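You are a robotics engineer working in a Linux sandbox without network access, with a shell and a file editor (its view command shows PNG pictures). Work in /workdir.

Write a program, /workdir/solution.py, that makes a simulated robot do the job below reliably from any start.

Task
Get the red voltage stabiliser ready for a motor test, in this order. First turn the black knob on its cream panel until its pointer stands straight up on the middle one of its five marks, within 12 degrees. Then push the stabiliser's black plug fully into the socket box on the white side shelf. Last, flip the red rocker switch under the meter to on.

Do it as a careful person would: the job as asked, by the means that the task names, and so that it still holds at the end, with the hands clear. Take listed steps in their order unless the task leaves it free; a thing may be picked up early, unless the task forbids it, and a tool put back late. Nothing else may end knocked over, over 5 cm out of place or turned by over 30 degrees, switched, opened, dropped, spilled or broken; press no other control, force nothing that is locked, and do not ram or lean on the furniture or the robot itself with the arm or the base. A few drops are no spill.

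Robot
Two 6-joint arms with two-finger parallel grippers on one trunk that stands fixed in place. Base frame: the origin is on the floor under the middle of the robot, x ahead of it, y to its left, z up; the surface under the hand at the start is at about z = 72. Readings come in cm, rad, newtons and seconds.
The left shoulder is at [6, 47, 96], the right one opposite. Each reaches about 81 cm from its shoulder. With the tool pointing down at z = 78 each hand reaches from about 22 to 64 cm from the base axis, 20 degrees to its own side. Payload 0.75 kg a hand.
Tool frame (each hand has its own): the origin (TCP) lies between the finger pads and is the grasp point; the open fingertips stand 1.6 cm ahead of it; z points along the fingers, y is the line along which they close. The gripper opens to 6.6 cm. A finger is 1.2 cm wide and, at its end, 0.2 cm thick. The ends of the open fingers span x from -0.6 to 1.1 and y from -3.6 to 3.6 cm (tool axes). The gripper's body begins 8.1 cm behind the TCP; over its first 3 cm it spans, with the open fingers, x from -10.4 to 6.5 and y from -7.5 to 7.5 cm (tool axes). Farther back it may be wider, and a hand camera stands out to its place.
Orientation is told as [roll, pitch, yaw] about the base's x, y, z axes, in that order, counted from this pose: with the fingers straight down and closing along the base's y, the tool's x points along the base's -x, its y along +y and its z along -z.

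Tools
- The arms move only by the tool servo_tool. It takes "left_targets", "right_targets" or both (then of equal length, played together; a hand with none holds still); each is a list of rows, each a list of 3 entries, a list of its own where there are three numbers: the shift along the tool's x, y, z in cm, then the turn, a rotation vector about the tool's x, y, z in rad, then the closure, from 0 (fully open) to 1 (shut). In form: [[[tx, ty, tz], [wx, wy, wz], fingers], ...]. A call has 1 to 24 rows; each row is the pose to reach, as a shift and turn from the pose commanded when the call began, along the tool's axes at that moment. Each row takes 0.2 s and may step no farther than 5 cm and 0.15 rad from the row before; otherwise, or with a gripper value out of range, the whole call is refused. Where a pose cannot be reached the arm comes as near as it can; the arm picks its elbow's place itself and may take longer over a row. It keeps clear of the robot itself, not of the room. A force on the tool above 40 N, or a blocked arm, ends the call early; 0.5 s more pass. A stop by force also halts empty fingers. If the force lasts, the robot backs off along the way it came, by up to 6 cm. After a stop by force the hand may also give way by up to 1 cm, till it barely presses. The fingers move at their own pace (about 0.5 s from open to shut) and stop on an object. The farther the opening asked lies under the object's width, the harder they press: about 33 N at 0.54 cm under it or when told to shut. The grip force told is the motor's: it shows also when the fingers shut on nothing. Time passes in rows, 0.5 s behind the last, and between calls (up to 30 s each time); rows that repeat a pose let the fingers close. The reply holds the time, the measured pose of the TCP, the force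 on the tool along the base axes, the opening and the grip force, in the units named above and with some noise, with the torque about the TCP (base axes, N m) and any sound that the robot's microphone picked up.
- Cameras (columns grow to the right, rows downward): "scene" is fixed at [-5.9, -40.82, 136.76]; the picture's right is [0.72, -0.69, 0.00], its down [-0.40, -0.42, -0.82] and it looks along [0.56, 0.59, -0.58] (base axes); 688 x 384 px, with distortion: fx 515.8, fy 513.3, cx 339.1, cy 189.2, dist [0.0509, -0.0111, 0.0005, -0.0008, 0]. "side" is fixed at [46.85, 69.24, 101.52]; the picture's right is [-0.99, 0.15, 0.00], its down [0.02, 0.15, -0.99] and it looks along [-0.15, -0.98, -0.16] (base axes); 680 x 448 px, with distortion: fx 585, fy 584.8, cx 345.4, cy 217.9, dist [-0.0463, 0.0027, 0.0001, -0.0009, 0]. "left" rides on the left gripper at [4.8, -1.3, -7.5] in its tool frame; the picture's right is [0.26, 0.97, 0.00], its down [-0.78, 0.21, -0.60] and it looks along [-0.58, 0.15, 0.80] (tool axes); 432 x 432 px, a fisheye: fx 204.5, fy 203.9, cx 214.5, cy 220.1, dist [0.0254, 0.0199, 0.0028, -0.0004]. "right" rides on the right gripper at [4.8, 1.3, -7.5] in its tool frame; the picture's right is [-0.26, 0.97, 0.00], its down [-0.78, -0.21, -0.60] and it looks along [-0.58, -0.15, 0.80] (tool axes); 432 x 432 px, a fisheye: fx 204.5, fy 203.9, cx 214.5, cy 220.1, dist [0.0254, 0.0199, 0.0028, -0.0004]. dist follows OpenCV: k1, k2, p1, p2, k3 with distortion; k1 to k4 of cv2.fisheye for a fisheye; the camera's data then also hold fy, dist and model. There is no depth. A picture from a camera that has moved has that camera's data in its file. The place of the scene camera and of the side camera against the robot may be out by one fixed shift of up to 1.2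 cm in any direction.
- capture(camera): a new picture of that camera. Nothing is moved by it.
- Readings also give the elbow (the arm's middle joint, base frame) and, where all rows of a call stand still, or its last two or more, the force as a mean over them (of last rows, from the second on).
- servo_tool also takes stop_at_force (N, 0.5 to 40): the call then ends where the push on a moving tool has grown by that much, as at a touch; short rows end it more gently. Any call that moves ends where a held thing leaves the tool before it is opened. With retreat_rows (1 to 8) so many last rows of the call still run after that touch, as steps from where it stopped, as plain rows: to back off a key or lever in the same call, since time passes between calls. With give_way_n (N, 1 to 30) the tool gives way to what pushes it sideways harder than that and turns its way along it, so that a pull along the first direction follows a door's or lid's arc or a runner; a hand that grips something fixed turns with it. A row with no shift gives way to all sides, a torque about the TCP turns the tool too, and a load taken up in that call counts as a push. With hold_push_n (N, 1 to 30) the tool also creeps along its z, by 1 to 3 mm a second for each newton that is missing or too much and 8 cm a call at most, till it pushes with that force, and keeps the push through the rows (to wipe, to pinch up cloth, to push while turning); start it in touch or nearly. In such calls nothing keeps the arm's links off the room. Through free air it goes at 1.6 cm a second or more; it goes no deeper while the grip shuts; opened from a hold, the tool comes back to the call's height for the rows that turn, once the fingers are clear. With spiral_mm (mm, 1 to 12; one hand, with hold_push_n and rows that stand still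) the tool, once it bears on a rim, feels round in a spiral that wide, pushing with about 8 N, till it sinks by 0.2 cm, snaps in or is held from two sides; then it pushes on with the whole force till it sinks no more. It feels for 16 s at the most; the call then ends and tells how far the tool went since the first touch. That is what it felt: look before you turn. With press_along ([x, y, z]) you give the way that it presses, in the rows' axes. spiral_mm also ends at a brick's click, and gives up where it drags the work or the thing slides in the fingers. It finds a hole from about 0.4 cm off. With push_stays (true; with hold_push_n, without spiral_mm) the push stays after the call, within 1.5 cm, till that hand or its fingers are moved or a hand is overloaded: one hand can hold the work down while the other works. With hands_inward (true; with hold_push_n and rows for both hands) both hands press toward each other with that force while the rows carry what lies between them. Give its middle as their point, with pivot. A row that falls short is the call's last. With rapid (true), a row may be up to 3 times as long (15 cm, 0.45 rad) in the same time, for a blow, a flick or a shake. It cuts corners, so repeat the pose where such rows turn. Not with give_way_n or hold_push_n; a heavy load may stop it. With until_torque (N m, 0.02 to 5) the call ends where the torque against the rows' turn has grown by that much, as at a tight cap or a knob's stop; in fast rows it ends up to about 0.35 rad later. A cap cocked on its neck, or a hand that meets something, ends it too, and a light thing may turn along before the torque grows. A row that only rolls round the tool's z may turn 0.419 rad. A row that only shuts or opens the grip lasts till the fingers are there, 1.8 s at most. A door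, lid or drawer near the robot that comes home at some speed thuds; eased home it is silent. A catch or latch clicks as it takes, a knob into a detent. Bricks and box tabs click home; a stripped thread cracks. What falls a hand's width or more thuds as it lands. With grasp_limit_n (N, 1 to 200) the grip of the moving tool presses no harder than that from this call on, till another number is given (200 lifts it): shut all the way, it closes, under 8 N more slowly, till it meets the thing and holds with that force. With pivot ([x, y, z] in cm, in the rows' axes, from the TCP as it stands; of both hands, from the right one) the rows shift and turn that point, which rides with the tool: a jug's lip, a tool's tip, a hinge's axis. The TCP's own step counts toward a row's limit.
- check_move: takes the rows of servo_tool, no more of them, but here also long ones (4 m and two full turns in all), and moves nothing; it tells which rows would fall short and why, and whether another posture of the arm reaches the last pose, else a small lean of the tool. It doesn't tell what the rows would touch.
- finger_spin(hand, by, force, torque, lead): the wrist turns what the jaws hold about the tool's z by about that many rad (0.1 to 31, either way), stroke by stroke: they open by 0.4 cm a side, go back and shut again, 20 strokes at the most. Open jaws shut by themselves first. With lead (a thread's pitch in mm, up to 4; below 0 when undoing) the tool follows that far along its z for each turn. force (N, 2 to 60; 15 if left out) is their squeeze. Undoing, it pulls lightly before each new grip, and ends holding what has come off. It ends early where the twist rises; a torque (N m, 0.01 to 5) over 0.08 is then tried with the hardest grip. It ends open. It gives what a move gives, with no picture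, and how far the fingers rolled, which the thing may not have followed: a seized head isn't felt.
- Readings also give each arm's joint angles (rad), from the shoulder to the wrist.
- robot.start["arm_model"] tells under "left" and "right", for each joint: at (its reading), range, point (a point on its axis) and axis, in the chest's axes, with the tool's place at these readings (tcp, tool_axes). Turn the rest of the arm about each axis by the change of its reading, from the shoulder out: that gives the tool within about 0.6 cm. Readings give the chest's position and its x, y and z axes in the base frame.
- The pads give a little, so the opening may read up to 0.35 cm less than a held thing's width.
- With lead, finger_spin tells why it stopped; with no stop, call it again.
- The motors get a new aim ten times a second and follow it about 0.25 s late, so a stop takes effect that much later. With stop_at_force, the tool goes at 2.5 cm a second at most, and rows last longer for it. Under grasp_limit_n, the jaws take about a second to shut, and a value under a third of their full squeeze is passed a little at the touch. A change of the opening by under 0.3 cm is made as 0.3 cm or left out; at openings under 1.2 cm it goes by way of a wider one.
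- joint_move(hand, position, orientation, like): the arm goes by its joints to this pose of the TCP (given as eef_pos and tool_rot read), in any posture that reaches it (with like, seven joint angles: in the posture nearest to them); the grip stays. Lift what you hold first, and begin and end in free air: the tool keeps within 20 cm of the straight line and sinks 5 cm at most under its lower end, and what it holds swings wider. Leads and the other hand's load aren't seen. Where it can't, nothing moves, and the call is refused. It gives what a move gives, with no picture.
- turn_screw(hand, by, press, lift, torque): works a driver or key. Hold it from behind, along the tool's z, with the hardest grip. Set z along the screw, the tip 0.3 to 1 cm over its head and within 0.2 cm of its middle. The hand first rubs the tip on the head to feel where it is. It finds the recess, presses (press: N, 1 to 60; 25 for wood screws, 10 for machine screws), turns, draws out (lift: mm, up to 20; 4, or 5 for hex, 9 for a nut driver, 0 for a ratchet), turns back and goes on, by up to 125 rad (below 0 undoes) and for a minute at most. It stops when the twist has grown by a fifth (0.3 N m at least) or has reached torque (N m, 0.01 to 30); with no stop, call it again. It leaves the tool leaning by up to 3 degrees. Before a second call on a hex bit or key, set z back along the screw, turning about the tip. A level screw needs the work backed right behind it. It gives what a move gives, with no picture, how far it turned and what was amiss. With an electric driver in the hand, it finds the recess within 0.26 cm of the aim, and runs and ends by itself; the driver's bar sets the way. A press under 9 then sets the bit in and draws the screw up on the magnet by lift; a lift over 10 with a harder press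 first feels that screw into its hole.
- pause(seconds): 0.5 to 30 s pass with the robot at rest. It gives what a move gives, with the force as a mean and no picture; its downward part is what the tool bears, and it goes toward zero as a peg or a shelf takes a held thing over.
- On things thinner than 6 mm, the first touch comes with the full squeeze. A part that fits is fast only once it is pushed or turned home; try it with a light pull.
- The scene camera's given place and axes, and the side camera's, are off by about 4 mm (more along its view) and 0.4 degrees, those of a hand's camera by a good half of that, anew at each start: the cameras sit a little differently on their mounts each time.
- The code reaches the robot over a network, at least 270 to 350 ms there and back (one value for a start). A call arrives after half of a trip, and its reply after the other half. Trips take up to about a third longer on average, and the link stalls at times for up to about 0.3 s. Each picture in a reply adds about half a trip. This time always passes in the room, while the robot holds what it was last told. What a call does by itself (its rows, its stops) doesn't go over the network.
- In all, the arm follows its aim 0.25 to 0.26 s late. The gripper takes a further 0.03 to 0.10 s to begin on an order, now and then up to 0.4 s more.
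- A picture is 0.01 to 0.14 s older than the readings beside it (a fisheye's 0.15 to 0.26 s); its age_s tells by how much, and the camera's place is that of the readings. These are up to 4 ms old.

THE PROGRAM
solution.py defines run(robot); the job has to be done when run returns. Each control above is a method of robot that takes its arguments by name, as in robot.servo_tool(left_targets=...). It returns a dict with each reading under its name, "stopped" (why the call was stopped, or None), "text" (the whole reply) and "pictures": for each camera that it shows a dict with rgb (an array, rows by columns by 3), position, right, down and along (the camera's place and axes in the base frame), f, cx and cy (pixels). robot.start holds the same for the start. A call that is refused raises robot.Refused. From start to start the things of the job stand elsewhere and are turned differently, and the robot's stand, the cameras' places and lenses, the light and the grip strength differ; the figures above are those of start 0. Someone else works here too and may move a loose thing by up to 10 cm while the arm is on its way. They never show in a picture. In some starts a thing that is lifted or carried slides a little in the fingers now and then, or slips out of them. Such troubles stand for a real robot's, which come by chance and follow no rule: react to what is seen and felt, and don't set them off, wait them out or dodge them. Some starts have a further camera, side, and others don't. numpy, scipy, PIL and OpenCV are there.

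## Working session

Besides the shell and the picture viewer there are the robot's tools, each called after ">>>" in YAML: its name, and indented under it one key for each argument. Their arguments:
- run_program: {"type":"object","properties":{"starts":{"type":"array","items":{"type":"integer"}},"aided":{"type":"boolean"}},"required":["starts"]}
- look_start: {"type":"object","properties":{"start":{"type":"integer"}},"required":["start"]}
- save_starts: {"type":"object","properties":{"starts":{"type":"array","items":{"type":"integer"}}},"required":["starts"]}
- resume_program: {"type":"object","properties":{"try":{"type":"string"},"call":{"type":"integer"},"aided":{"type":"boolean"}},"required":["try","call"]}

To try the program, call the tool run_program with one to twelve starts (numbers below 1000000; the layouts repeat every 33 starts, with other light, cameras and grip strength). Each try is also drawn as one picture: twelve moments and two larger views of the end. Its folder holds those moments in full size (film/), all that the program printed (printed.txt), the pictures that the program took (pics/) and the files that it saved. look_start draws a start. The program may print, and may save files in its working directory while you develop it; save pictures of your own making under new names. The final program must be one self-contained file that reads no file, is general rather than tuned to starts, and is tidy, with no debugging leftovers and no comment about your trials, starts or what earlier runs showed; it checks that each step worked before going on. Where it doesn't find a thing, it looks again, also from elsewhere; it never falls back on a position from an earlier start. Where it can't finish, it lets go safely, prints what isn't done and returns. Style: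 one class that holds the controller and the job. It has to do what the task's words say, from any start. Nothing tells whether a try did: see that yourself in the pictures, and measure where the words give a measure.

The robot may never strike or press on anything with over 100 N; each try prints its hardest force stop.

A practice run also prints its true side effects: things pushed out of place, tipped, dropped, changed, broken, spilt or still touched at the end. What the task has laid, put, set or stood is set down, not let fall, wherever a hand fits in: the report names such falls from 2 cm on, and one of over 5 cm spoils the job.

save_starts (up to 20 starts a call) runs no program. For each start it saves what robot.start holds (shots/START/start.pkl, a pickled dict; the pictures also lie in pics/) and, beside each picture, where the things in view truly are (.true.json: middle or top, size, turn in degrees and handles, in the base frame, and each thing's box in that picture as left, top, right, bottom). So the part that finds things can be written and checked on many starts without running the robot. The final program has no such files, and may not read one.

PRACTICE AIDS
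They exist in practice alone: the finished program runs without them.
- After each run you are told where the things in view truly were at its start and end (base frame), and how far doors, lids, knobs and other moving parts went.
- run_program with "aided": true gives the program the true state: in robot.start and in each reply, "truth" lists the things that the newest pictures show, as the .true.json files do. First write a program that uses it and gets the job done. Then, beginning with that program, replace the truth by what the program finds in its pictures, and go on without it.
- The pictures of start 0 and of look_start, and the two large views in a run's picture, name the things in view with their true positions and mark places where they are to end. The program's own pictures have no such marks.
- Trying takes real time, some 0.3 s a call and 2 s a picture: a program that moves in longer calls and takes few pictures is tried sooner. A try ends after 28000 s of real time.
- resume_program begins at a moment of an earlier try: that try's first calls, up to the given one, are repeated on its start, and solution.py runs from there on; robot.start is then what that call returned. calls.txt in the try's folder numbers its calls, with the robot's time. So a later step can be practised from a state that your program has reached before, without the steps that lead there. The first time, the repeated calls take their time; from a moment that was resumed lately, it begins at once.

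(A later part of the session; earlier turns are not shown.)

View /workdir/runs/061_start479816/film.png

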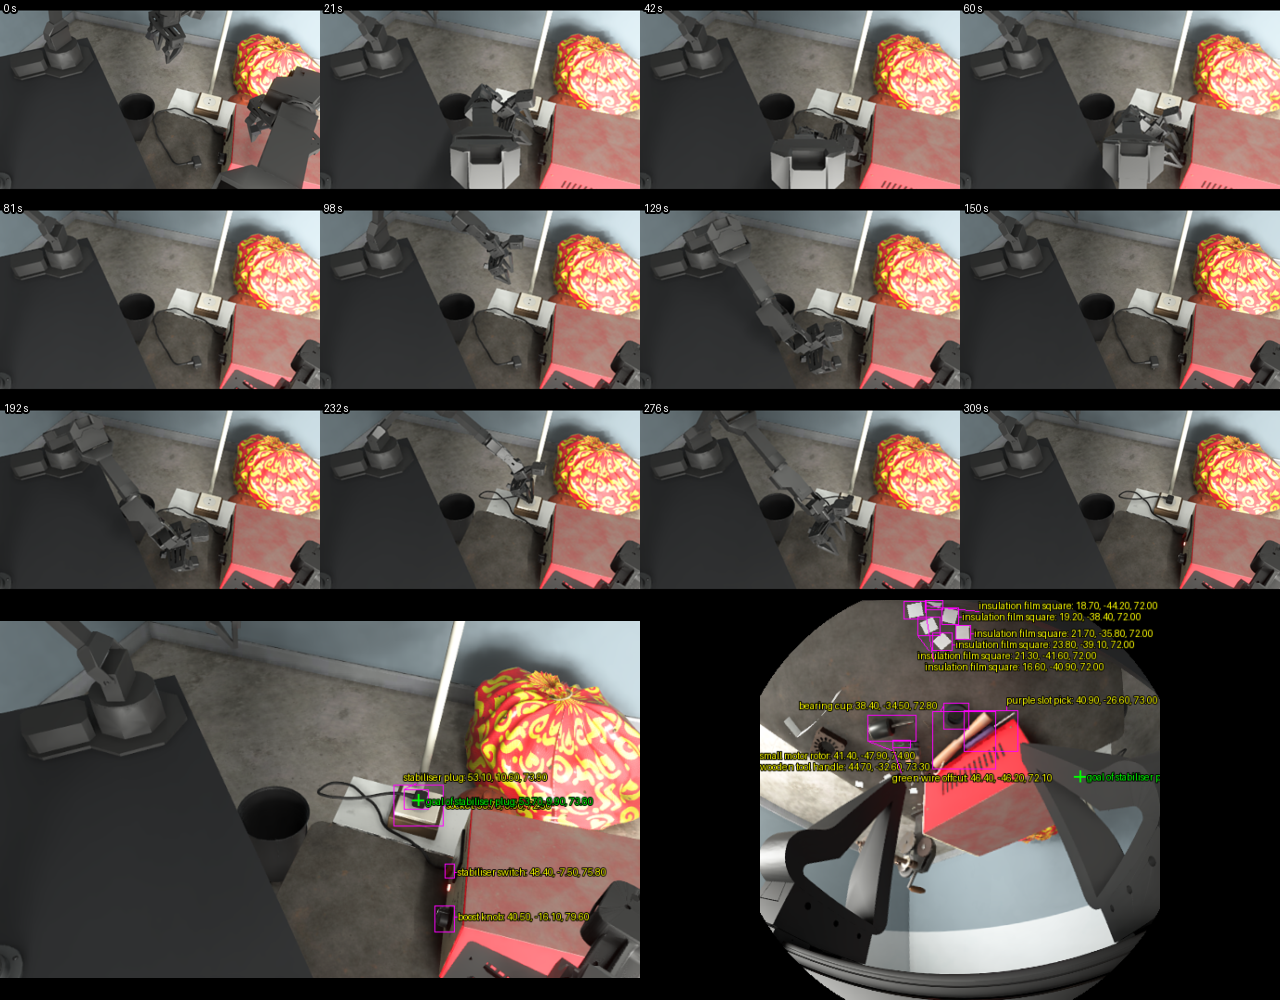

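```bash
cd /workdir; cat runs/061_start479816/calls.txt | awk '{printf "%s:%s:%s  ",$1,$2,substr($4,1,3)}'; echo; ls runs/061_start479816 runs/061_start479816/pics runs/061_start479816/film | tr '\n' ' '
```

```text
1:8.6:ser  2:11.5:ser  3:15.8:ser  4:16.2:cap  5:20.6:ser  6:20.9:cap  7:23.6:cap  8:28.2:ser  9:28.5:cap  10:32.6:ser  11:34.4:ser  12:35.9:ser  13:37.7:ser  14:42.2:ser  15:43.6:ser  16:45.5:ser  17:47.9:ser  18:48.2:cap  19:54.1:ser  20:54.5:cap  21:58.3:ser  22:60.1:ser  23:61.6:ser  24:63.6:ser  25:68.1:ser  26:69.5:ser  27:71.4:ser  28:73.8:ser  29:74.1:cap  30:81.5:ser  31:81.8:cap  32:82.3:cap  33:88.0:ser  34:88.3:cap  35:92.5:ser  36:92.9:cap  37:98.1:ser  38:98.5:cap  39:101.7:ser  40:102.1:cap  41:111.3:ser  42:111.6:cap  43:119.8:ser  44:120.1:cap  45:125.7:ser  46:126.0:cap  47:129.2:ser  48:129.5:cap  49:132.9:ser  50:134.8:ser  51:137.3:ser  52:139.8:ser  53:142.3:ser  54:147.9:ser  55:149.6:ser  56:149.9:cap  57:150.4:cap  58:161.3:ser  59:161.7:cap  60:181.8:ser  61:182.1:cap  62:186.9:ser  63:187.3:cap  64:190.2:ser  65:191.7:ser  66:192.0:cap  67:195.2:ser  68:196.7:ser  69:198.5:ser  70:200.8:ser  71:201.1:cap  72:208.1:ser  73:209.8:ser  74:211.2:ser  75:212.7:ser  76:214.1:ser  77:215.6:ser  78:215.9:cap  79:219.3:ser  80:220.7:ser  81:222.2:ser  82:222.5:cap  83:226.0:ser  84:227.4:ser  85:229.1:ser  86:230.5:ser  87:232.0:ser  88:233.4:ser  89:234.9:ser  90:236.3:ser  91:237.7:ser  92:239.2:ser  93:240.6:ser  94:242.1:ser  95:243.5:ser  96:245.0:ser  97:246.4:ser  98:248.1:ser  99:249.1:joi  100:251.6:ser  101:253.2:ser  102:253.5:cap  103:259.1:ser  104:264.8:ser  105:265.1:cap  106:269.2:ser  107:269.6:cap  108:272.0:cap  109:276.3:ser  110:278.4:joi  111:280.0:ser  112:280.3:cap  113:284.6:ser  114:286.9:ser  115:288.9:ser  116:290.8:ser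  117:293.2:ser  118:294.9:ser  119:297.3:ser  120:299.4:ser  121:299.7:cap  122:303.6:ser  123:304.9:joi  124:309.2:ser  
runs/061_start479816: calls.txt film film.png pics printed.txt solution.py  runs/061_start479816/film: 00_0s.png 01_21s.png 02_42s.png 03_60s.png 04_81s.png 05_98s.png 06_129s.png 07_150s.png 08_192s.png 09_232s.png 10_276s.png 11_309s.png  runs/061_start479816/pics: 000_left.json 000_left.png 000_right.json 000_right.png 000_scene.json 000_scene.png 000_side.json 000_side.png 006_right.json 006_right.png 008_right.json 008_right.png 010_right.json 010_right.png 013_right.json 013_right.png 025_right.json 025_right.png 028_right.json 028_right.png 040_right.json 040_right.png 043_scene.json 043_scene.png 044_side.json 044_side.png 047_left.json 047_left.png 049_left.json 049_left.png 052_left.json 052_left.png 054_left.json 054_left.png 057_left.json 057_left.png 060_left.json 060_left.png 062_left.json 062_left.png 065_left.json 065_left.png 075_scene.json 075_scene.png 076_side.json 076_side.png 079_left.json 079_left.png 082_left.json 082_left.png 084_left.json 084_left.png 088_left.json 088_left.png 093_left.json 093_left.png 101_left.json 101_left.png 106_left.json 106_left.png 128_left.json 128_left.png 132_left.json 132_left.png 134_left.json 134_left.png 135_left.json 135_left.png 140_left.json 140_left.png 150_left.json 150_left.png 
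```

>>> run_program:
  starts: [196523,848816,774196,668307,283112,456946,444161,256224,144377,198714,66494]

```text
start 196523: the program ran to its end; ended at 233 s after 89 calls; force stops 0; side effects: none; picture: runs/062_start196523/film.png
truly, at the start (base frame, cm): boost knob middle [40.5, -16.1, 79.6], turned to 0.0 degrees (shut 0.0, open 160.0); stabiliser plug middle [43.4, -2.7, 74.0], turned -135.0 degrees; socket middle [53.7, 9.9, 72.5], turned 45.0 degrees; stabiliser switch middle [48.4, -7.5, 75.6], turned to -12.0 degrees (shut -12.0, open 12.0); voltage stabiliser middle [55.1, -22.8, 80.6], turned 50.0 degrees; purple slot pick middle [40.9, -26.6, 73.0], turned 140.0 degrees; bearing cup middle [38.4, -34.5, 72.8], turned 45.0 degrees; wooden tool handle middle [44.7, -32.6, 73.3], turned 146.0 degrees; steel pin middle [41.5, -40.5, 72.1], turned 45.0 degrees; insulation film square middle [21.7, -35.8, 72.0], its own corners [[23.1, -36.8, 72.0], [22.7, -34.5, 72.0], [20.3, -34.9, 72.0], [20.7, -37.2, 72.0]], 100% lying open; insulation film square middle [23.8, -39.1, 72.0], its own corners [[24.0, -40.8, 72.0], [25.5, -39.0, 72.0], [23.7, -37.4, 72.0], [22.2, -39.2, 72.0]], 100% lying open; insulation film square middle [19.2, -38.4, 72.0], its own corners [[20.2, -39.7, 72.0], [20.5, -37.4, 72.0], [18.1, -37.1, 72.0], [17.8, -39.4, 72.0]], 100% lying open; capacitor with a cream lead middle [52.2, -37.6, 73.5], turned 146.0 degrees; insulation film square middle [21.3, -41.6, 72.0], its own corners [[20.9, -43.3, 72.0], [22.9, -42.1, 72.0], [21.6, -40.0, 72.0], [19.7, -41.2, 72.0]], 100% lying open; gas lighter middle [50.2, -42.7, 72.6], turned 7.0 degrees; stabiliser cord middle [54.7, 1.0, 71.8]
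truly, at the end (base frame, cm): boost knob middle [40.5, -16.1, 79.6], turned to 80.0 degrees (shut 0.0, open 160.0); stabiliser plug middle [53.1, 10.6, 73.9], turned -135.0 degrees; socket middle [53.7, 9.9, 72.5], turned 45.0 degrees; stabiliser switch middle [48.4, -7.5, 75.8], turned to 12.0 degrees (shut -12.0, open 12.0); insulation film square middle [23.8, -39.1, 72.0], its own corners [[24.0, -40.8, 72.0], [25.5, -39.0, 72.0], [23.7, -37.4, 72.0], [22.2, -39.2, 72.0]], 100% lying open; insulation film square middle [21.7, -35.8, 72.0], its own corners [[23.1, -36.8, 72.0], [22.7, -34.5, 72.0], [20.3, -34.9, 72.0], [20.7, -37.2, 72.0]], 100% lying open; insulation film square middle [21.3, -41.6, 72.0], its own corners [[20.9, -43.3, 72.0], [22.9, -42.1, 72.0], [21.6, -40.0, 72.0], [19.7, -41.2, 72.0]], 100% lying open; insulation film square middle [19.2, -38.4, 72.0], its own corners [[20.2, -39.7, 72.0], [20.5, -37.4, 72.0], [18.1, -37.1, 72.0], [17.8, -39.4, 72.0]], 100% lying open; bearing cup middle [38.4, -34.5, 72.8], turned 45.0 degrees; insulation film square middle [18.7, -44.2, 72.0], its own corners [[17.9, -45.7, 72.0], [20.2, -45.1, 72.0], [19.5, -42.7, 72.0], [17.3, -43.3, 72.0]], 100% lying open; insulation film square middle [16.6, -40.9, 72.0], its own corners [[17.2, -42.5, 72.0], [18.2, -40.4, 72.0], [16.0, -39.4, 72.0], [15.1, -41.5, 72.0]], 100% lying open; ball bearing middle [14.1, -45.7, 72.5], turned 45.0 degrees; small motor rotor middle [41.4, -47.9, 74.0], turned 107.0 degrees; wooden tool handle middle [44.7, -32.6, 73.3], turned 146.0 degrees; purple slot pick middle [40.9, -26.6, 73.0], turned 140.0 degrees; voltage stabiliser middle [55.1, -22.8, 80.6], turned 50.0 degrees
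truly, parts that move: boost knob turns from 0 (shut) to 160 (open) degrees: 0 at the start, 0 to 80.3 on the way, 80 at the end; stabiliser switch turns from -12 (shut) to 12 (open) degrees: -12 at the start, -12 to 12 on the way, 12 at the end; voltmeter needle turns from 0 (shut) to 90 (open) degrees: -0 at the start, -0 to 64.6 on the way, 64.6 at the end; small counter wheel turns from 0 (shut) to 360 (open) degrees: 0 at the start, 0 to 0 on the way, 0 at the end

start 848816: the program ran to its end; ended at 239 s after 98 calls; force stops 0; side effects: none; picture: runs/062_start848816/film.png
truly, at the start (base frame, cm): boost knob middle [40.5, -16.1, 79.6], turned to 0.0 degrees (shut 0.0, open 160.0); stabiliser plug middle [36.4, -4.5, 74.0], turned -75.0 degrees; socket middle [53.7, 9.9, 72.5], turned 45.0 degrees; stabiliser switch middle [48.4, -7.6, 75.6], turned to -12.0 degrees (shut -12.0, open 12.0); voltage stabiliser middle [55.1, -22.8, 80.6], turned 50.0 degrees; stabiliser cord middle [48.7, -5.9, 74.0]; purple slot pick middle [40.9, -26.6, 73.0], turned 140.0 degrees; bearing cup middle [38.4, -34.5, 72.8], turned 45.0 degrees; wooden tool handle middle [44.7, -32.6, 73.3], turned 146.0 degrees; insulation film square middle [21.7, -35.9, 72.0], its own corners [[23.1, -36.8, 72.0], [22.7, -34.5, 72.0], [20.3, -34.9, 72.0], [20.7, -37.2, 72.0]], 100% lying open; insulation film square middle [23.8, -39.1, 72.0], its own corners [[24.0, -40.8, 72.0], [25.5, -39.0, 72.0], [23.7, -37.5, 72.0], [22.2, -39.2, 72.0]], 100% lying open; insulation film square middle [19.2, -38.4, 72.0], its own corners [[20.2, -39.7, 72.0], [20.5, -37.4, 72.0], [18.1, -37.1, 72.0], [17.8, -39.4, 72.0]], 100% lying open; insulation film square middle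 [21.3, -41.7, 72.0], its own corners [[20.9, -43.3, 72.0], [22.9, -42.1, 72.0], [21.6, -40.0, 72.0], [19.7, -41.2, 72.0]], 100% lying open; capacitor with a cream lead middle [52.2, -37.6, 73.5], turned 146.0 degrees; insulation film square middle [16.6, -40.9, 72.0], its own corners [[17.2, -42.5, 72.0], [18.2, -40.4, 72.0], [16.0, -39.4, 72.0], [15.0, -41.5, 72.0]], 100% lying open
truly, at the end (base frame, cm): boost knob middle [40.5, -16.1, 79.6], turned to 80.0 degrees (shut 0.0, open 160.0); stabiliser plug middle [53.1, 10.6, 73.9], turned -135.0 degrees; socket middle [53.7, 9.9, 72.5], turned 45.0 degrees; stabiliser switch middle [48.4, -7.6, 75.8], turned to 12.0 degrees (shut -12.0, open 12.0); insulation film square middle [23.8, -39.1, 72.0], its own corners [[24.0, -40.8, 72.0], [25.5, -39.0, 72.0], [23.7, -37.5, 72.0], [22.2, -39.2, 72.0]], 100% lying open; insulation film square middle [21.7, -35.9, 72.0], its own corners [[23.1, -36.8, 72.0], [22.7, -34.5, 72.0], [20.3, -34.9, 72.0], [20.7, -37.2, 72.0]], 100% lying open; insulation film square middle [21.3, -41.7, 72.0], its own corners [[20.9, -43.3, 72.0], [22.9, -42.1, 72.0], [21.6, -40.0, 72.0], [19.7, -41.2, 72.0]], 100% lying open; insulation film square middle [19.2, -38.4, 72.0], its own corners [[20.2, -39.7, 72.0], [20.5, -37.4, 72.0], [18.1, -37.1, 72.0], [17.8, -39.4, 72.0]], 100% lying open; bearing cup middle [38.4, -34.5, 72.8], turned 45.0 degrees; insulation film square middle [18.7, -44.2, 72.0], its own corners [[17.9, -45.7, 72.0], [20.2, -45.1, 72.0], [19.5, -42.7, 72.0], [17.3, -43.3, 72.0]], 100% lying open; insulation film square middle [16.6, -40.9, 72.0], its own corners [[17.2, -42.5, 72.0], [18.2, -40.4, 72.0], [16.0, -39.4, 72.0], [15.0, -41.5, 72.0]], 100% lying open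; ball bearing middle [14.1, -45.7, 72.5], turned 45.0 degrees; small motor rotor middle [41.4, -47.9, 74.0], turned 107.0 degrees; wooden tool handle middle [44.7, -32.6, 73.3], turned 146.0 degrees; purple slot pick middle [40.9, -26.6, 73.0], turned 140.0 degrees; ball bearing middle [12.0, -49.5, 72.5], turned 45.0 degrees
truly, parts that move: boost knob turns from 0 (shut) to 160 (open) degrees: 0 at the start, 0 to 81.9 on the way, 80 at the end; stabiliser switch turns from -12 (shut) to 12 (open) degrees: -12 at the start, -12 to 12 on the way, 12 at the end; voltmeter needle turns from 0 (shut) to 90 (open) degrees: -0 at the start, -0 to 64.6 on the way, 64.6 at the end

start 774196: the program ran to its end; ended at 248 s after 95 calls; force stops 0; side effects: none; picture: runs/062_start774196/film.png
truly, at the start (base frame, cm): boost knob middle [40.5, -16.1, 79.6], turned to 0.0 degrees (shut 0.0, open 160.0); stabiliser plug middle [36.0, 7.2, 74.0], turned 144.0 degrees; socket middle [53.7, 9.9, 72.5], turned 45.0 degrees; stabiliser switch middle [48.4, -7.5, 75.6], turned to -12.0 degrees (shut -12.0, open 12.0); voltage stabiliser middle [55.1, -22.8, 80.6], turned 50.0 degrees; purple slot pick middle [40.9, -26.6, 73.0], turned 140.0 degrees; bearing cup middle [38.4, -34.5, 72.8], turned 45.0 degrees; stabiliser cord middle [53.3, 8.6, 72.4]; wooden tool handle middle [44.7, -32.6, 73.3], turned 146.0 degrees; insulation film square middle [21.7, -35.8, 72.0], its own corners [[23.1, -36.8, 72.0], [22.7, -34.5, 72.0], [20.3, -34.9, 72.0], [20.7, -37.2, 72.0]], 100% lying open; insulation film square middle [23.8, -39.1, 72.0], its own corners [[24.0, -40.8, 72.0], [25.5, -39.0, 72.0], [23.7, -37.4, 72.0], [22.2, -39.2, 72.0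]], 100% lying open; insulation film square middle [19.2, -38.4, 72.0], its own corners [[20.2, -39.7, 72.0], [20.5, -37.4, 72.0], [18.1, -37.1, 72.0], [17.8, -39.4, 72.0]], 100% lying open; insulation film square middle [21.3, -41.6, 72.0], its own corners [[20.9, -43.3, 72.0], [22.9, -42.1, 72.0], [21.6, -40.0, 72.0], [19.7, -41.2, 72.0]], 100% lying open; insulation film square middle [16.6, -40.9, 72.0], its own corners [[17.2, -42.5, 72.0], [18.2, -40.4, 72.0], [16.0, -39.4, 72.0], [15.1, -41.5, 72.0]], 100% lying open; insulation film square middle [18.7, -44.2, 72.0], its own corners [[17.9, -45.7, 72.0], [20.2, -45.1, 72.0], [19.5, -42.7, 72.0], [17.3, -43.3, 72.0]], 100% lying open
truly, at the end (base frame, cm): boost knob middle [40.5, -16.1, 79.6], turned to 80.0 degrees (shut 0.0, open 160.0); stabiliser plug middle [53.1, 10.6, 73.9], turned -134.0 degrees; socket middle [53.7, 9.9, 72.5], turned 45.0 degrees; stabiliser switch middle [48.4, -7.6, 75.8], turned to 12.0 degrees (shut -12.0, open 12.0); insulation film square middle [23.8, -39.1, 72.0], its own corners [[24.0, -40.8, 72.0], [25.5, -39.0, 72.0], [23.7, -37.4, 72.0], [22.2, -39.2, 72.0]], 100% lying open; insulation film square middle [21.7, -35.8, 72.0], its own corners [[23.1, -36.8, 72.0], [22.7, -34.5, 72.0], [20.3, -34.9, 72.0], [20.7, -37.2, 72.0]], 100% lying open; insulation film square middle [21.3, -41.6, 72.0], its own corners [[20.9, -43.3, 72.0], [22.9, -42.1, 72.0], [21.6, -40.0, 72.0], [19.7, -41.2, 72.0]], 100% lying open; insulation film square middle [19.2, -38.4, 72.0], its own corners [[20.2, -39.7, 72.0], [20.5, -37.4, 72.0], [18.1, -37.1, 72.0], [17.8, -39.4, 72.0]], 100% lying open; bearing cup middle [38.4, -34.5, 72.8], turned 45.0 degrees; insulation film square middle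 [18.7, -44.2, 72.0], its own corners [[17.9, -45.7, 72.0], [20.2, -45.1, 72.0], [19.5, -42.7, 72.0], [17.3, -43.3, 72.0]], 100% lying open; insulation film square middle [16.6, -40.9, 72.0], its own corners [[17.2, -42.5, 72.0], [18.2, -40.4, 72.0], [16.0, -39.4, 72.0], [15.1, -41.5, 72.0]], 100% lying open; ball bearing middle [14.1, -45.7, 72.5], turned 45.0 degrees; small motor rotor middle [41.4, -47.9, 74.0], turned 107.0 degrees; wooden tool handle middle [44.7, -32.6, 73.3], turned 146.0 degrees; purple slot pick middle [40.9, -26.6, 73.0], turned 140.0 degrees; voltage stabiliser middle [55.1, -22.8, 80.6], turned 50.0 degrees
truly, parts that move: boost knob turns from 0 (shut) to 160 (open) degrees: 0 at the start, 0 to 80.3 on the way, 80 at the end; stabiliser switch turns from -12 (shut) to 12 (open) degrees: -12 at the start, -12 to 12 on the way, 12 at the end; voltmeter needle turns from 0 (shut) to 90 (open) degrees: -0 at the start, -0 to 64.6 on the way, 64.6 at the end; small counter wheel turns from 0 (shut) to 360 (open) degrees: 0 at the start, 0 to 0 on the way, 0 at the end

start 668307: the program ran to its end; ended at 246 s after 96 calls; force stops 0; side effects: none; picture: runs/062_start668307/film.png
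truly, at the start (base frame, cm): boost knob middle [44.1, -19.7, 79.6], turned to 0.0 degrees (shut 0.0, open 160.0); stabiliser plug middle [33.6, 2.9, 74.0], turned 121.0 degrees; socket middle [57.3, 6.4, 72.5], turned 45.0 degrees; stabiliser switch middle [51.9, -11.1, 75.6], turned to -12.0 degrees (shut -12.0, open 12.0); voltage stabiliser middle [58.6, -26.3, 80.6], turned 50.0 degrees; purple slot pick middle [44.4, -30.2, 73.0], turned 140.0 degrees; bearing cup middle [41.9, -38.0, 72.8], turned 45.0 degrees; wooden tool handle middle [48.3, -36.2, 73.3], turned 146.0 degrees; stabiliser cord middle [53.6, 5.6, 71.7]; insulation film square middle [25.2, -39.4, 72.0], its own corners [[26.6, -40.3, 72.0], [26.2, -38.0, 72.0], [23.9, -38.5, 72.0], [24.3, -40.7, 72.0]], 100% lying open; insulation film square middle [27.4, -42.6, 72.0], its own corners [[27.5, -44.3, 72.0], [29.0, -42.6, 72.0], [27.2, -41.0, 72.0], [25.7, -42.7, 72.0]], 100% lying open; steel pin middle [45.1, -44.0, 72.1], turned 45.0 degrees; insulation film square middle [22.7, -41.9, 72.0], its own corners [[23.7, -43.2, 72.0], [24.0, -40.9, 72.0], [21.6, -40.6, 72.0], [21.4, -42.9, 72.0]], 100% lying open; insulation film square middle [24.8, -45.2, 72.0], its own corners [[24.5, -46.8, 72.0], [26.4, -45.6, 72.0], [25.2, -43.6, 72.0], [23.2, -44.8, 72.0]], 100% lying open; insulation film square middle [20.1, -44.5, 72.0], its own corners [[20.8, -46.0, 72.0], [21.7, -43.9, 72.0], [19.5, -42.9, 72.0], [18.6, -45.0, 72.0]], 100% lying open; gas lighter middle [53.7, -46.2, 72.6], turned 7.0 degrees
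truly, at the end (base frame, cm): boost knob middle [44.1, -19.7, 79.6], turned to 80.0 degrees (shut 0.0, open 160.0); stabiliser plug middle [56.6, 7.0, 73.9], turned -134.0 degrees; socket middle [57.3, 6.4, 72.5], turned 45.0 degrees; stabiliser switch middle [51.9, -11.1, 75.8], turned to 12.0 degrees (shut -12.0, open 12.0); insulation film square middle [25.2, -39.4, 72.0], its own corners [[26.6, -40.3, 72.0], [26.2, -38.0, 72.0], [23.9, -38.5, 72.0], [24.3, -40.7, 72.0]], 100% lying open; insulation film square middle [27.4, -42.6, 72.0], its own corners [[27.5, -44.3, 72.0], [29.0, -42.6, 72.0], [27.2, -41.0, 72.0], [25.7, -42.7, 72.0]], 100% lying open; insulation film square middle [22.7, -41.9, 72.0], its own corners [[23.7, -43.2, 72.0], [24.0, -40.9, 72.0], [21.6, -40.6, 72.0], [21.4, -42.9, 72.0]], 100% lying open; insulation film square middle [24.8, -45.2, 72.0], its own corners [[24.5, -46.8, 72.0], [26.4, -45.6, 72.0], [25.2, -43.6, 72.0], [23.2, -44.8, 72.0]], 100% lying open; insulation film square middle [20.1, -44.5, 72.0], its own corners [[20.8, -46.0, 72.0], [21.7, -43.9, 72.0], [19.5, -42.9, 72.0], [18.6, -45.0, 72.0]], 100% lying open; insulation film square middle [22.3, -47.7, 72.0], its own corners [[21.5, -49.2, 72.0], [23.7, -48.6, 72.0], [23.1, -46.3, 72.0], [20.8, -46.9, 72.0]], 100% lying open; bearing cup middle [41.9, -38.0, 72.8], turned 45.0 degrees; ball bearing middle [17.7, -49.2, 72.5], turned 45.0 degrees; ball bearing middle [15.5, -53.0, 72.5], turned 45.0 degrees; purple slot pick middle [44.4, -30.2, 73.0], turned 140.0 degrees; wooden tool handle middle [48.3, -36.2, 73.3], turned 146.0 degrees; small motor rotor middle [44.9, -51.4, 74.0], turned 107.0 degrees
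truly, parts that move: boost knob turns from 0 (shut) to 160 (open) degrees: 0 at the start, 0 to 80.4 on the way, 80 at the end; stabiliser switch turns from -12 (shut) to 12 (open) degrees: -12 at the start, -12 to 12 on the way, 12 at the end; voltmeter needle turns from 0 (shut) to 90 (open) degrees: -0 at the start, -0 to 64.6 on the way, 64.6 at the end

start 283112: the program ran to its end; ended at 226 s after 90 calls; force stops 0; side effects: none; picture: runs/062_start283112/film.png
truly, at the start (base frame, cm): boost knob middle [40.5, -16.1, 79.6], turned to 0.0 degrees (shut 0.0, open 160.0); stabiliser plug middle [36.3, -12.6, 74.0], turned -158.0 degrees; socket middle [53.7, 9.9, 72.5], turned 45.0 degrees; stabiliser switch middle [48.4, -7.6, 75.6], turned to -12.0 degrees (shut -12.0, open 12.0); voltage stabiliser middle [55.1, -22.8, 80.6], turned 50.0 degrees; stabiliser cord middle [44.0, 4.4, 74.5]; purple slot pick middle [40.9, -26.6, 73.0], turned 140.0 degrees; wooden tool handle middle [44.7, -32.6, 73.3], turned 146.0 degrees; bearing cup middle [38.4, -34.5, 72.8], turned 45.0 degrees; insulation film square middle [21.7, -35.9, 72.0], its own corners [[23.1, -36.8, 72.0], [22.7, -34.5, 72.0], [20.3, -34.9, 72.0], [20.7, -37.2, 72.0]], 100% lying open; lighter button middle [46.4, -42.5, 72.6], slid to -0.0 (shut 0.0, open 0.4); insulation film square middle [23.8, -39.1, 72.0], its own corners [[24.0, -40.8, 72.0], [25.5, -39.0, 72.0], [23.7, -37.5, 72.0], [22.2, -39.2, 72.0]], 100% lying open; gas lighter middle [50.2, -42.7, 72.6], turned 7.0 degrees; insulation film square middle [19.2, -38.4, 72.0], its own corners [[20.2, -39.7, 72.0], [20.5, -37.4, 72.0], [18.1, -37.1, 72.0], [17.8, -39.4, 72.0]], 100% lying open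; insulation film square middle [21.3, -41.7, 72.0], its own corners [[20.9, -43.3, 72.0], [22.9, -42.1, 72.0], [21.6, -40.0, 72.0], [19.7, -41.2, 72.0]], 100% lying open; green wire offcut middle [46.4, -46.2, 72.1], turned 45.0 degrees
truly, at the end (base frame, cm): boost knob middle [40.5, -16.1, 79.6], turned to 80.0 degrees (shut 0.0, open 160.0); stabiliser plug middle [53.1, 10.5, 73.9], turned -134.0 degrees; socket middle [53.7, 9.9, 72.5], turned 45.0 degrees; stabiliser switch middle [48.4, -7.6, 75.8], turned to 12.0 degrees (shut -12.0, open 12.0); insulation film square middle [23.8, -39.1, 72.0], its own corners [[24.0, -40.8, 72.0], [25.5, -39.0, 72.0], [23.7, -37.5, 72.0], [22.2, -39.2, 72.0]], 100% lying open; insulation film square middle [21.7, -35.9, 72.0], its own corners [[23.1, -36.8, 72.0], [22.7, -34.5, 72.0], [20.3, -34.9, 72.0], [20.7, -37.2, 72.0]], 100% lying open; insulation film square middle [21.3, -41.7, 72.0], its own corners [[20.9, -43.3, 72.0], [22.9, -42.1, 72.0], [21.6, -40.0, 72.0], [19.7, -41.2, 72.0]], 100% lying open; insulation film square middle [19.2, -38.4, 72.0], its own corners [[20.2, -39.7, 72.0], [20.5, -37.4, 72.0], [18.1, -37.1, 72.0], [17.8, -39.4, 72.0]], 100% lying open; bearing cup middle [38.4, -34.5, 72.8], turned 45.0 degrees; insulation film square middle [18.7, -44.2, 72.0], its own corners [[17.9, -45.7, 72.0], [20.2, -45.1, 72.0], [19.5, -42.7, 72.0], [17.3, -43.3, 72.0]], 100% lying open; insulation film square middle [16.6, -40.9, 72.0], its own corners [[17.2, -42.5, 72.0], [18.2, -40.4, 72.0], [16.0, -39.4, 72.0], [15.0, -41.5, 72.0]], 100% lying open; ball bearing middle [14.1, -45.7, 72.5], turned 45.0 degrees; small motor rotor middle [41.4, -47.9, 74.0], turned 107.0 degrees; wooden tool handle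 middle [44.7, -32.6, 73.3], turned 146.0 degrees; purple slot pick middle [40.9, -26.6, 73.0], turned 140.0 degrees; voltage stabiliser middle [55.1, -22.8, 80.6], turned 50.0 degrees
truly, parts that move: boost knob turns from 0 (shut) to 160 (open) degrees: 0 at the start, 0 to 81.1 on the way, 80 at the end; stabiliser switch turns from -12 (shut) to 12 (open) degrees: -12 at the start, -12 to 12 on the way, 12 at the end; lighter button slides from 0 (shut) to 4 (open) mm: -0 at the start, -0 to -0 on the way, -0 at the end; voltmeter needle turns from 0 (shut) to 90 (open) degrees: -0 at the start, -0 to 64.6 on the way, 64.6 at the end; small counter wheel turns from 0 (shut) to 360 (open) degrees: 0 at the start, 0 to 0 on the way, 0 at the end

start 456946: the program ran to its end; ended at 249 s after 105 calls; force stops 0; side effects: none; picture: runs/062_start456946/film.png
truly, at the start (base frame, cm): boost knob middle [40.5, -16.1, 79.6], turned to 0.0 degrees (shut 0.0, open 160.0); stabiliser plug middle [36.7, -5.5, 74.0], turned 2.0 degrees; socket middle [53.7, 9.9, 72.5], turned 45.0 degrees; stabiliser switch middle [48.4, -7.5, 75.6], turned to -12.0 degrees (shut -12.0, open 12.0); voltage stabiliser middle [55.1, -22.8, 80.6], turned 50.0 degrees; purple slot pick middle [40.9, -26.6, 73.0], turned 140.0 degrees; wooden tool handle middle [44.7, -32.6, 73.3], turned 146.0 degrees; bearing cup middle [38.4, -34.5, 72.8], turned 45.0 degrees; stabiliser cord middle [51.5, -6.8, 74.3]; capacitor with a cream lead middle [52.2, -37.6, 73.5], turned 146.0 degrees; gas lighter middle [50.2, -42.7, 72.6], turned 7.0 degrees; insulation film square middle [21.7, -35.8, 72.0], its own corners [[23.1, -36.8, 72.0], [22.7, -34.5, 72.0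], [20.3, -34.9, 72.0], [20.7, -37.2, 72.0]], 100% lying open; insulation film square middle [23.8, -39.1, 72.0], its own corners [[24.0, -40.8, 72.0], [25.5, -39.0, 72.0], [23.7, -37.4, 72.0], [22.2, -39.2, 72.0]], 100% lying open; green wire offcut middle [46.4, -46.2, 72.1], turned 45.0 degrees; sandpaper piece middle [51.3, -44.7, 72.0], its own corners [[49.6, -45.4, 72.0], [53.2, -45.2, 72.0], [53.1, -44.0, 72.0], [49.5, -44.1, 72.0]], 100% lying open; small motor rotor middle [41.4, -47.9, 74.0], turned 107.0 degrees
truly, at the end (base frame, cm): boost knob middle [40.5, -16.1, 79.6], turned to 80.0 degrees (shut 0.0, open 160.0); stabiliser plug middle [54.4, 9.2, 73.9], turned 44.0 degrees; socket middle [53.7, 9.9, 72.5], turned 45.0 degrees; stabiliser switch middle [48.4, -7.6, 75.8], turned to 12.0 degrees (shut -12.0, open 12.0); insulation film square middle [23.8, -39.1, 72.0], its own corners [[24.0, -40.8, 72.0], [25.5, -39.0, 72.0], [23.7, -37.4, 72.0], [22.2, -39.2, 72.0]], 100% lying open; insulation film square middle [21.7, -35.8, 72.0], its own corners [[23.1, -36.8, 72.0], [22.7, -34.5, 72.0], [20.3, -34.9, 72.0], [20.7, -37.2, 72.0]], 100% lying open; insulation film square middle [21.3, -41.6, 72.0], its own corners [[20.9, -43.3, 72.0], [22.9, -42.1, 72.0], [21.6, -40.0, 72.0], [19.7, -41.2, 72.0]], 100% lying open; insulation film square middle [19.2, -38.4, 72.0], its own corners [[20.2, -39.7, 72.0], [20.5, -37.4, 72.0], [18.1, -37.1, 72.0], [17.8, -39.4, 72.0]], 100% lying open; bearing cup middle [38.4, -34.5, 72.8], turned 45.0 degrees; insulation film square middle [18.7, -44.2, 72.0], its own corners [[17.9, -45.7, 72.0], [20.2, -45.1, 72.0], [19.5, -42.7, 72.0], [17.3, -43.3, 72.0]], 100% lying open; insulation film square middle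 [16.6, -40.9, 72.0], its own corners [[17.2, -42.5, 72.0], [18.2, -40.4, 72.0], [16.0, -39.4, 72.0], [15.1, -41.5, 72.0]], 100% lying open; ball bearing middle [14.1, -45.7, 72.5], turned 45.0 degrees; small motor rotor middle [41.4, -47.9, 74.0], turned 107.0 degrees; wooden tool handle middle [44.7, -32.6, 73.3], turned 146.0 degrees; purple slot pick middle [40.9, -26.6, 73.0], turned 140.0 degrees; ball bearing middle [12.0, -49.5, 72.5], turned 45.0 degrees
truly, parts that move: boost knob turns from 0 (shut) to 160 (open) degrees: 0 at the start, 0 to 80.8 on the way, 80 at the end; stabiliser switch turns from -12 (shut) to 12 (open) degrees: -12 at the start, -12 to 12 on the way, 12 at the end; voltmeter needle turns from 0 (shut) to 90 (open) degrees: -0 at the start, -0 to 64.6 on the way, 64.6 at the end

start 444161: the program ran to its end; ended at 238 s after 92 calls; force stops 0; side effects: none; picture: runs/062_start444161/film.png
truly, at the start (base frame, cm): boost knob middle [37.0, -19.7, 79.6], turned to 0.0 degrees (shut 0.0, open 160.0); stabiliser plug middle [34.9, -13.3, 74.0], turned -139.0 degrees; socket middle [50.2, 6.4, 72.5], turned 45.0 degrees; stabiliser switch middle [44.8, -11.1, 75.6], turned to -12.0 degrees (shut -12.0, open 12.0); voltage stabiliser middle [51.5, -26.3, 80.6], turned 50.0 degrees; purple slot pick middle [37.4, -30.2, 73.0], turned 140.0 degrees; wooden tool handle middle [41.2, -36.2, 73.3], turned 146.0 degrees; bearing cup middle [34.9, -38.0, 72.8], turned 45.0 degrees; capacitor with a cream lead middle [48.7, -41.1, 73.5], turned 146.0 degrees; lighter button middle [42.9, -46.0, 72.6], slid to -0.0 (shut 0.0, open 0.4); gas lighter middle [46.6, -46.2, 72.6], turned 7.0 degrees; stabiliser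 cord middle [41.6, 2.0, 73.8]; small counter wheel middle [68.5, -43.1, 86.4], turned to 0.0 degrees (shut 0.0, open 360.0); sandpaper piece middle [47.8, -48.2, 72.0], its own corners [[46.0, -48.9, 72.0], [49.6, -48.8, 72.0], [49.6, -47.5, 72.0], [46.0, -47.7, 72.0]], 100% lying open; green wire offcut middle [42.9, -49.8, 72.1], turned 45.0 degrees; winder spindle middle [65.8, -52.0, 90.8], turned to -0.0 degrees (shut 0.0, open 360.0)
truly, at the end (base frame, cm): boost knob middle [37.0, -19.7, 79.6], turned to 80.0 degrees (shut 0.0, open 160.0); stabiliser plug middle [49.5, 7.0, 73.9], turned -133.0 degrees; socket middle [50.2, 6.4, 72.5], turned 45.0 degrees; stabiliser switch middle [44.8, -11.1, 75.8], turned to 12.0 degrees (shut -12.0, open 12.0); bearing cup middle [34.9, -38.0, 72.8], turned 45.0 degrees; insulation film square middle [20.3, -42.6, 72.0], its own corners [[20.4, -44.3, 72.0], [21.9, -42.6, 72.0], [20.1, -41.0, 72.0], [18.6, -42.7, 72.0]], 100% lying open; insulation film square middle [18.2, -39.4, 72.0], its own corners [[19.5, -40.3, 72.0], [19.1, -38.0, 72.0], [16.8, -38.5, 72.0], [17.2, -40.7, 72.0]], 100% lying open; purple slot pick middle [37.4, -30.2, 73.0], turned 140.0 degrees; wooden tool handle middle [41.2, -36.2, 73.3], turned 146.0 degrees; insulation film square middle [17.7, -45.2, 72.0], its own corners [[17.4, -46.8, 72.0], [19.4, -45.6, 72.0], [18.1, -43.6, 72.0], [16.1, -44.8, 72.0]], 100% lying open; insulation film square middle [15.6, -41.9, 72.0], its own corners [[16.7, -43.2, 72.0], [16.9, -40.9, 72.0], [14.6, -40.6, 72.0], [14.3, -42.9, 72.0]], 100% lying open; voltage stabiliser middle [51.5, -26.3, 80.6], turned 50.0 degrees; insulation film square middle [15.2, -47.7, 72.0], its own corners [[14.4, -49.2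, 72.0], [16.6, -48.6, 72.0], [16.0, -46.3, 72.0], [13.8, -46.9, 72.0]], 100% lying open; insulation film square middle [13.1, -44.5, 72.0], its own corners [[13.7, -46.0, 72.0], [14.6, -43.9, 72.0], [12.4, -42.9, 72.0], [11.5, -45.0, 72.0]], 100% lying open; small motor rotor middle [37.8, -51.4, 74.0], turned 107.0 degrees; lighter button middle [42.9, -46.0, 72.6], slid to -0.0 (shut 0.0, open 0.4)
truly, parts that move: boost knob turns from 0 (shut) to 160 (open) degrees: 0 at the start, 0 to 80.6 on the way, 80 at the end; stabiliser switch turns from -12 (shut) to 12 (open) degrees: -12 at the start, -12 to 12 on the way, 12 at the end; lighter button slides from 0 (shut) to 4 (open) mm: -0 at the start, -0 to -0 on the way, -0 at the end; small counter wheel turns from 0 (shut) to 360 (open) degrees: 0 at the start, 0 to 0 on the way, 0 at the end; winder spindle turns from 0 (shut) to 360 (open) degrees: -0 at the start, -0 to -0 on the way, -0 at the end; voltmeter needle turns from 0 (shut) to 90 (open) degrees: -0 at the start, -0 to 64.6 on the way, 64.6 at the end

start 256224: the program ran to its end; ended at 244 s after 98 calls; force stops 0; side effects: none; picture: runs/062_start256224/film.png
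truly, at the start (base frame, cm): boost knob middle [40.5, -16.1, 79.6], turned to 0.0 degrees (shut 0.0, open 160.0); stabiliser plug middle [31.3, -2.5, 74.0], turned -158.0 degrees; socket middle [53.7, 9.9, 72.5], turned 45.0 degrees; stabiliser switch middle [48.4, -7.6, 75.6], turned to -12.0 degrees (shut -12.0, open 12.0); voltage stabiliser middle [55.1, -22.8, 80.6], turned 50.0 degrees; stabiliser cord middle [46.2, 7.4, 73.3]; purple slot pick middle [40.9, -26.6, 73.0], turned 140.0 degrees; bearing cup middle [38.4, -34.5, 72.8], turned 45.0 degrees; wooden tool handle middle [44.7, -32.6, 73.3], turned 146.0 degrees; insulation film square middle [21.7, -35.9, 72.0], its own corners [[23.1, -36.8, 72.0], [22.7, -34.5, 72.0], [20.3, -34.9, 72.0], [20.7, -37.2, 72.0]], 100% lying open; insulation film square middle [23.8, -39.1, 72.0], its own corners [[24.0, -40.8, 72.0], [25.5, -39.0, 72.0], [23.7, -37.5, 72.0], [22.2, -39.2, 72.0]], 100% lying open; insulation film square middle [19.2, -38.4, 72.0], its own corners [[20.2, -39.7, 72.0], [20.5, -37.4, 72.0], [18.1, -37.1, 72.0], [17.8, -39.4, 72.0]], 100% lying open; steel pin middle [41.5, -40.5, 72.1], turned 45.0 degrees; insulation film square middle [21.3, -41.7, 72.0], its own corners [[20.9, -43.3, 72.0], [22.9, -42.1, 72.0], [21.6, -40.0, 72.0], [19.7, -41.2, 72.0]], 100% lying open; insulation film square middle [16.6, -40.9, 72.0], its own corners [[17.2, -42.5, 72.0], [18.2, -40.4, 72.0], [16.0, -39.4, 72.0], [15.0, -41.5, 72.0]], 100% lying open; insulation film square middle [18.7, -44.2, 72.0], its own corners [[17.9, -45.7, 72.0], [20.2, -45.1, 72.0], [19.5, -42.7, 72.0], [17.3, -43.3, 72.0]], 100% lying open
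truly, at the end (base frame, cm): boost knob middle [40.5, -16.1, 79.6], turned to 80.0 degrees (shut 0.0, open 160.0); stabiliser plug middle [53.1, 10.6, 73.9], turned -135.0 degrees; socket middle [53.7, 9.9, 72.5], turned 45.0 degrees; stabiliser switch middle [48.4, -7.6, 75.8], turned to 12.0 degrees (shut -12.0, open 12.0); insulation film square middle [23.8, -39.1, 72.0], its own corners [[24.0, -40.8, 72.0], [25.5, -39.0, 72.0], [23.7, -37.5, 72.0], [22.2, -39.2, 72.0]], 100% lying open; insulation film square middle [21.7, -35.9, 72.0], its own corners [[23.1, -36.8, 72.0], [22.7, -34.5, 72.0], [20.3, -34.9, 72.0], [20.7, -37.2, 72.0]], 100% lying open; insulation film square middle [21.3, -41.7, 72.0], its own corners [[20.9, -43.3, 72.0], [22.9, -42.1, 72.0], [21.6, -40.0, 72.0], [19.7, -41.2, 72.0]], 100% lying open; insulation film square middle [19.2, -38.4, 72.0], its own corners [[20.2, -39.7, 72.0], [20.5, -37.4, 72.0], [18.1, -37.1, 72.0], [17.8, -39.4, 72.0]], 100% lying open; bearing cup middle [38.4, -34.5, 72.8], turned 45.0 degrees; insulation film square middle [18.7, -44.2, 72.0], its own corners [[17.9, -45.7, 72.0], [20.2, -45.1, 72.0], [19.5, -42.7, 72.0], [17.3, -43.3, 72.0]], 100% lying open; insulation film square middle [16.6, -40.9, 72.0], its own corners [[17.2, -42.5, 72.0], [18.2, -40.4, 72.0], [16.0, -39.4, 72.0], [15.0, -41.5, 72.0]], 100% lying open; ball bearing middle [14.1, -45.7, 72.5], turned 45.0 degrees; small motor rotor middle [41.4, -47.9, 74.0], turned 107.0 degrees; wooden tool handle middle [44.7, -32.6, 73.3], turned 146.0 degrees; purple slot pick middle [40.9, -26.6, 73.0], turned 140.0 degrees; ball bearing middle [12.0, -49.5, 72.5], turned 45.0 degrees
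truly, parts that move: boost knob turns from 0 (shut) to 160 (open) degrees: 0 at the start, 0 to 80.7 on the way, 80 at the end; stabiliser switch turns from -12 (shut) to 12 (open) degrees: -12 at the start, -12 to 12 on the way, 12 at the end; voltmeter needle turns from 0 (shut) to 90 (open) degrees: -0 at the start, -0 to 64.6 on the way, 64.6 at the end; small counter wheel turns from 0 (shut) to 360 (open) degrees: 0 at the start, 0 to 0 on the way, 0 at the end

start 144377: the program ran to its end; ended at 250 s after 93 calls; force stops 0; side effects: none; picture: runs/062_start144377/film.png
truly, at the start (base frame, cm): boost knob middle [55.1, -7.7, 79.6], turned to 0.0 degrees (shut 0.0, open 160.0); stabiliser plug middle [33.2, 1.0, 74.0], turned 61.0 degrees; socket middle [46.0, 20.0, 72.5], turned 90.0 degrees; stabiliser switch middle [54.5, 3.9, 75.6], turned to -12.0 degrees (shut -12.0, open 12.0); stabiliser cord middle [51.7, 7.1, 75.2]; insulation film square middle [55.7, -35.0, 72.0], its own corners [[57.3, -34.7, 72.0], [55.5, -33.3, 72.0], [54.1, -35.3, 72.0], [56.0, -36.6, 72.0]], 100% lying open; purple slot pick middle [62.7, -14.9, 73.0], turned -175.0 degrees; insulation film square middle [55.7, -38.6, 72.0], its own corners [[57.4, -38.7, 72.0], [56.0, -36.9, 72.0], [54.1, -38.4, 72.0], [55.5, -40.2, 72.0]], 100% lying open; insulation film square middle [59.5, -35.8, 72.0], its own corners [[60.8, -36.8, 72.0], [60.6, -34.5, 72.0], [58.2, -34.7, 72.0], [58.4, -37.0, 72.0]], 100% lying open; bearing cup middle [66.5, -22.2, 72.8], turned 90.0 degrees; insulation film square middle [55.7, -42.2, 72.0], its own corners [[57.2, -42.8, 72.0], [56.4, -40.7, 72.0], [54.2, -41.5, 72.0], [55.0, -43.7, 72.0]], 100% lying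 open; insulation film square middle [59.5, -39.4, 72.0], its own corners [[60.4, -40.8, 72.0], [60.9, -38.5, 72.0], [58.6, -38.0, 72.0], [58.1, -40.2, 72.0]], 100% lying open; wooden tool handle middle [69.7, -16.4, 73.3], turned -168.0 degrees; voltage stabiliser middle [70.1, -2.1, 80.6], turned 95.0 degrees; insulation film square middle [59.5, -43.0, 72.0], its own corners [[60.0, -44.6, 72.0], [61.1, -42.6, 72.0], [59.1, -41.4, 72.0], [57.9, -43.4, 72.0]], 100% lying open; ball bearing middle [57.3, -47.3, 72.5], turned 90.0 degrees
truly, at the end (base frame, cm): boost knob middle [55.1, -7.7, 79.6], turned to 80.0 degrees (shut 0.0, open 160.0); stabiliser plug middle [46.9, 20.0, 73.9], turned 90.0 degrees; socket middle [46.0, 20.0, 72.5], turned 90.0 degrees; stabiliser switch middle [54.5, 3.9, 75.8], turned to 12.0 degrees (shut -12.0, open 12.0); insulation film square middle [55.7, -38.6, 72.0], its own corners [[57.4, -38.7, 72.0], [56.0, -36.9, 72.0], [54.1, -38.4, 72.0], [55.5, -40.2, 72.0]], 100% lying open; insulation film square middle [55.7, -35.0, 72.0], its own corners [[57.3, -34.7, 72.0], [55.5, -33.3, 72.0], [54.1, -35.3, 72.0], [56.0, -36.6, 72.0]], 100% lying open; insulation film square middle [55.7, -42.2, 72.0], its own corners [[57.2, -42.8, 72.0], [56.4, -40.7, 72.0], [54.2, -41.5, 72.0], [55.0, -43.7, 72.0]], 100% lying open
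truly, parts that move: boost knob turns from 0 (shut) to 160 (open) degrees: 0 at the start, 0 to 80.1 on the way, 80 at the end; stabiliser switch turns from -12 (shut) to 12 (open) degrees: -12 at the start, -12 to 12 on the way, 12 at the end; voltmeter needle turns from 0 (shut) to 90 (open) degrees: -0 at the start, -0 to 64.6 on the way, 64.6 at the end; small counter wheel turns from 0 (shut) to 360 (open) degrees: 0 at the start, 0 to 0 on the way, 0 at the end

start 198714: the program ran to its end; ended at 224 s after 91 calls; force stops 0; side effects: none; picture: runs/062_start198714/film.png
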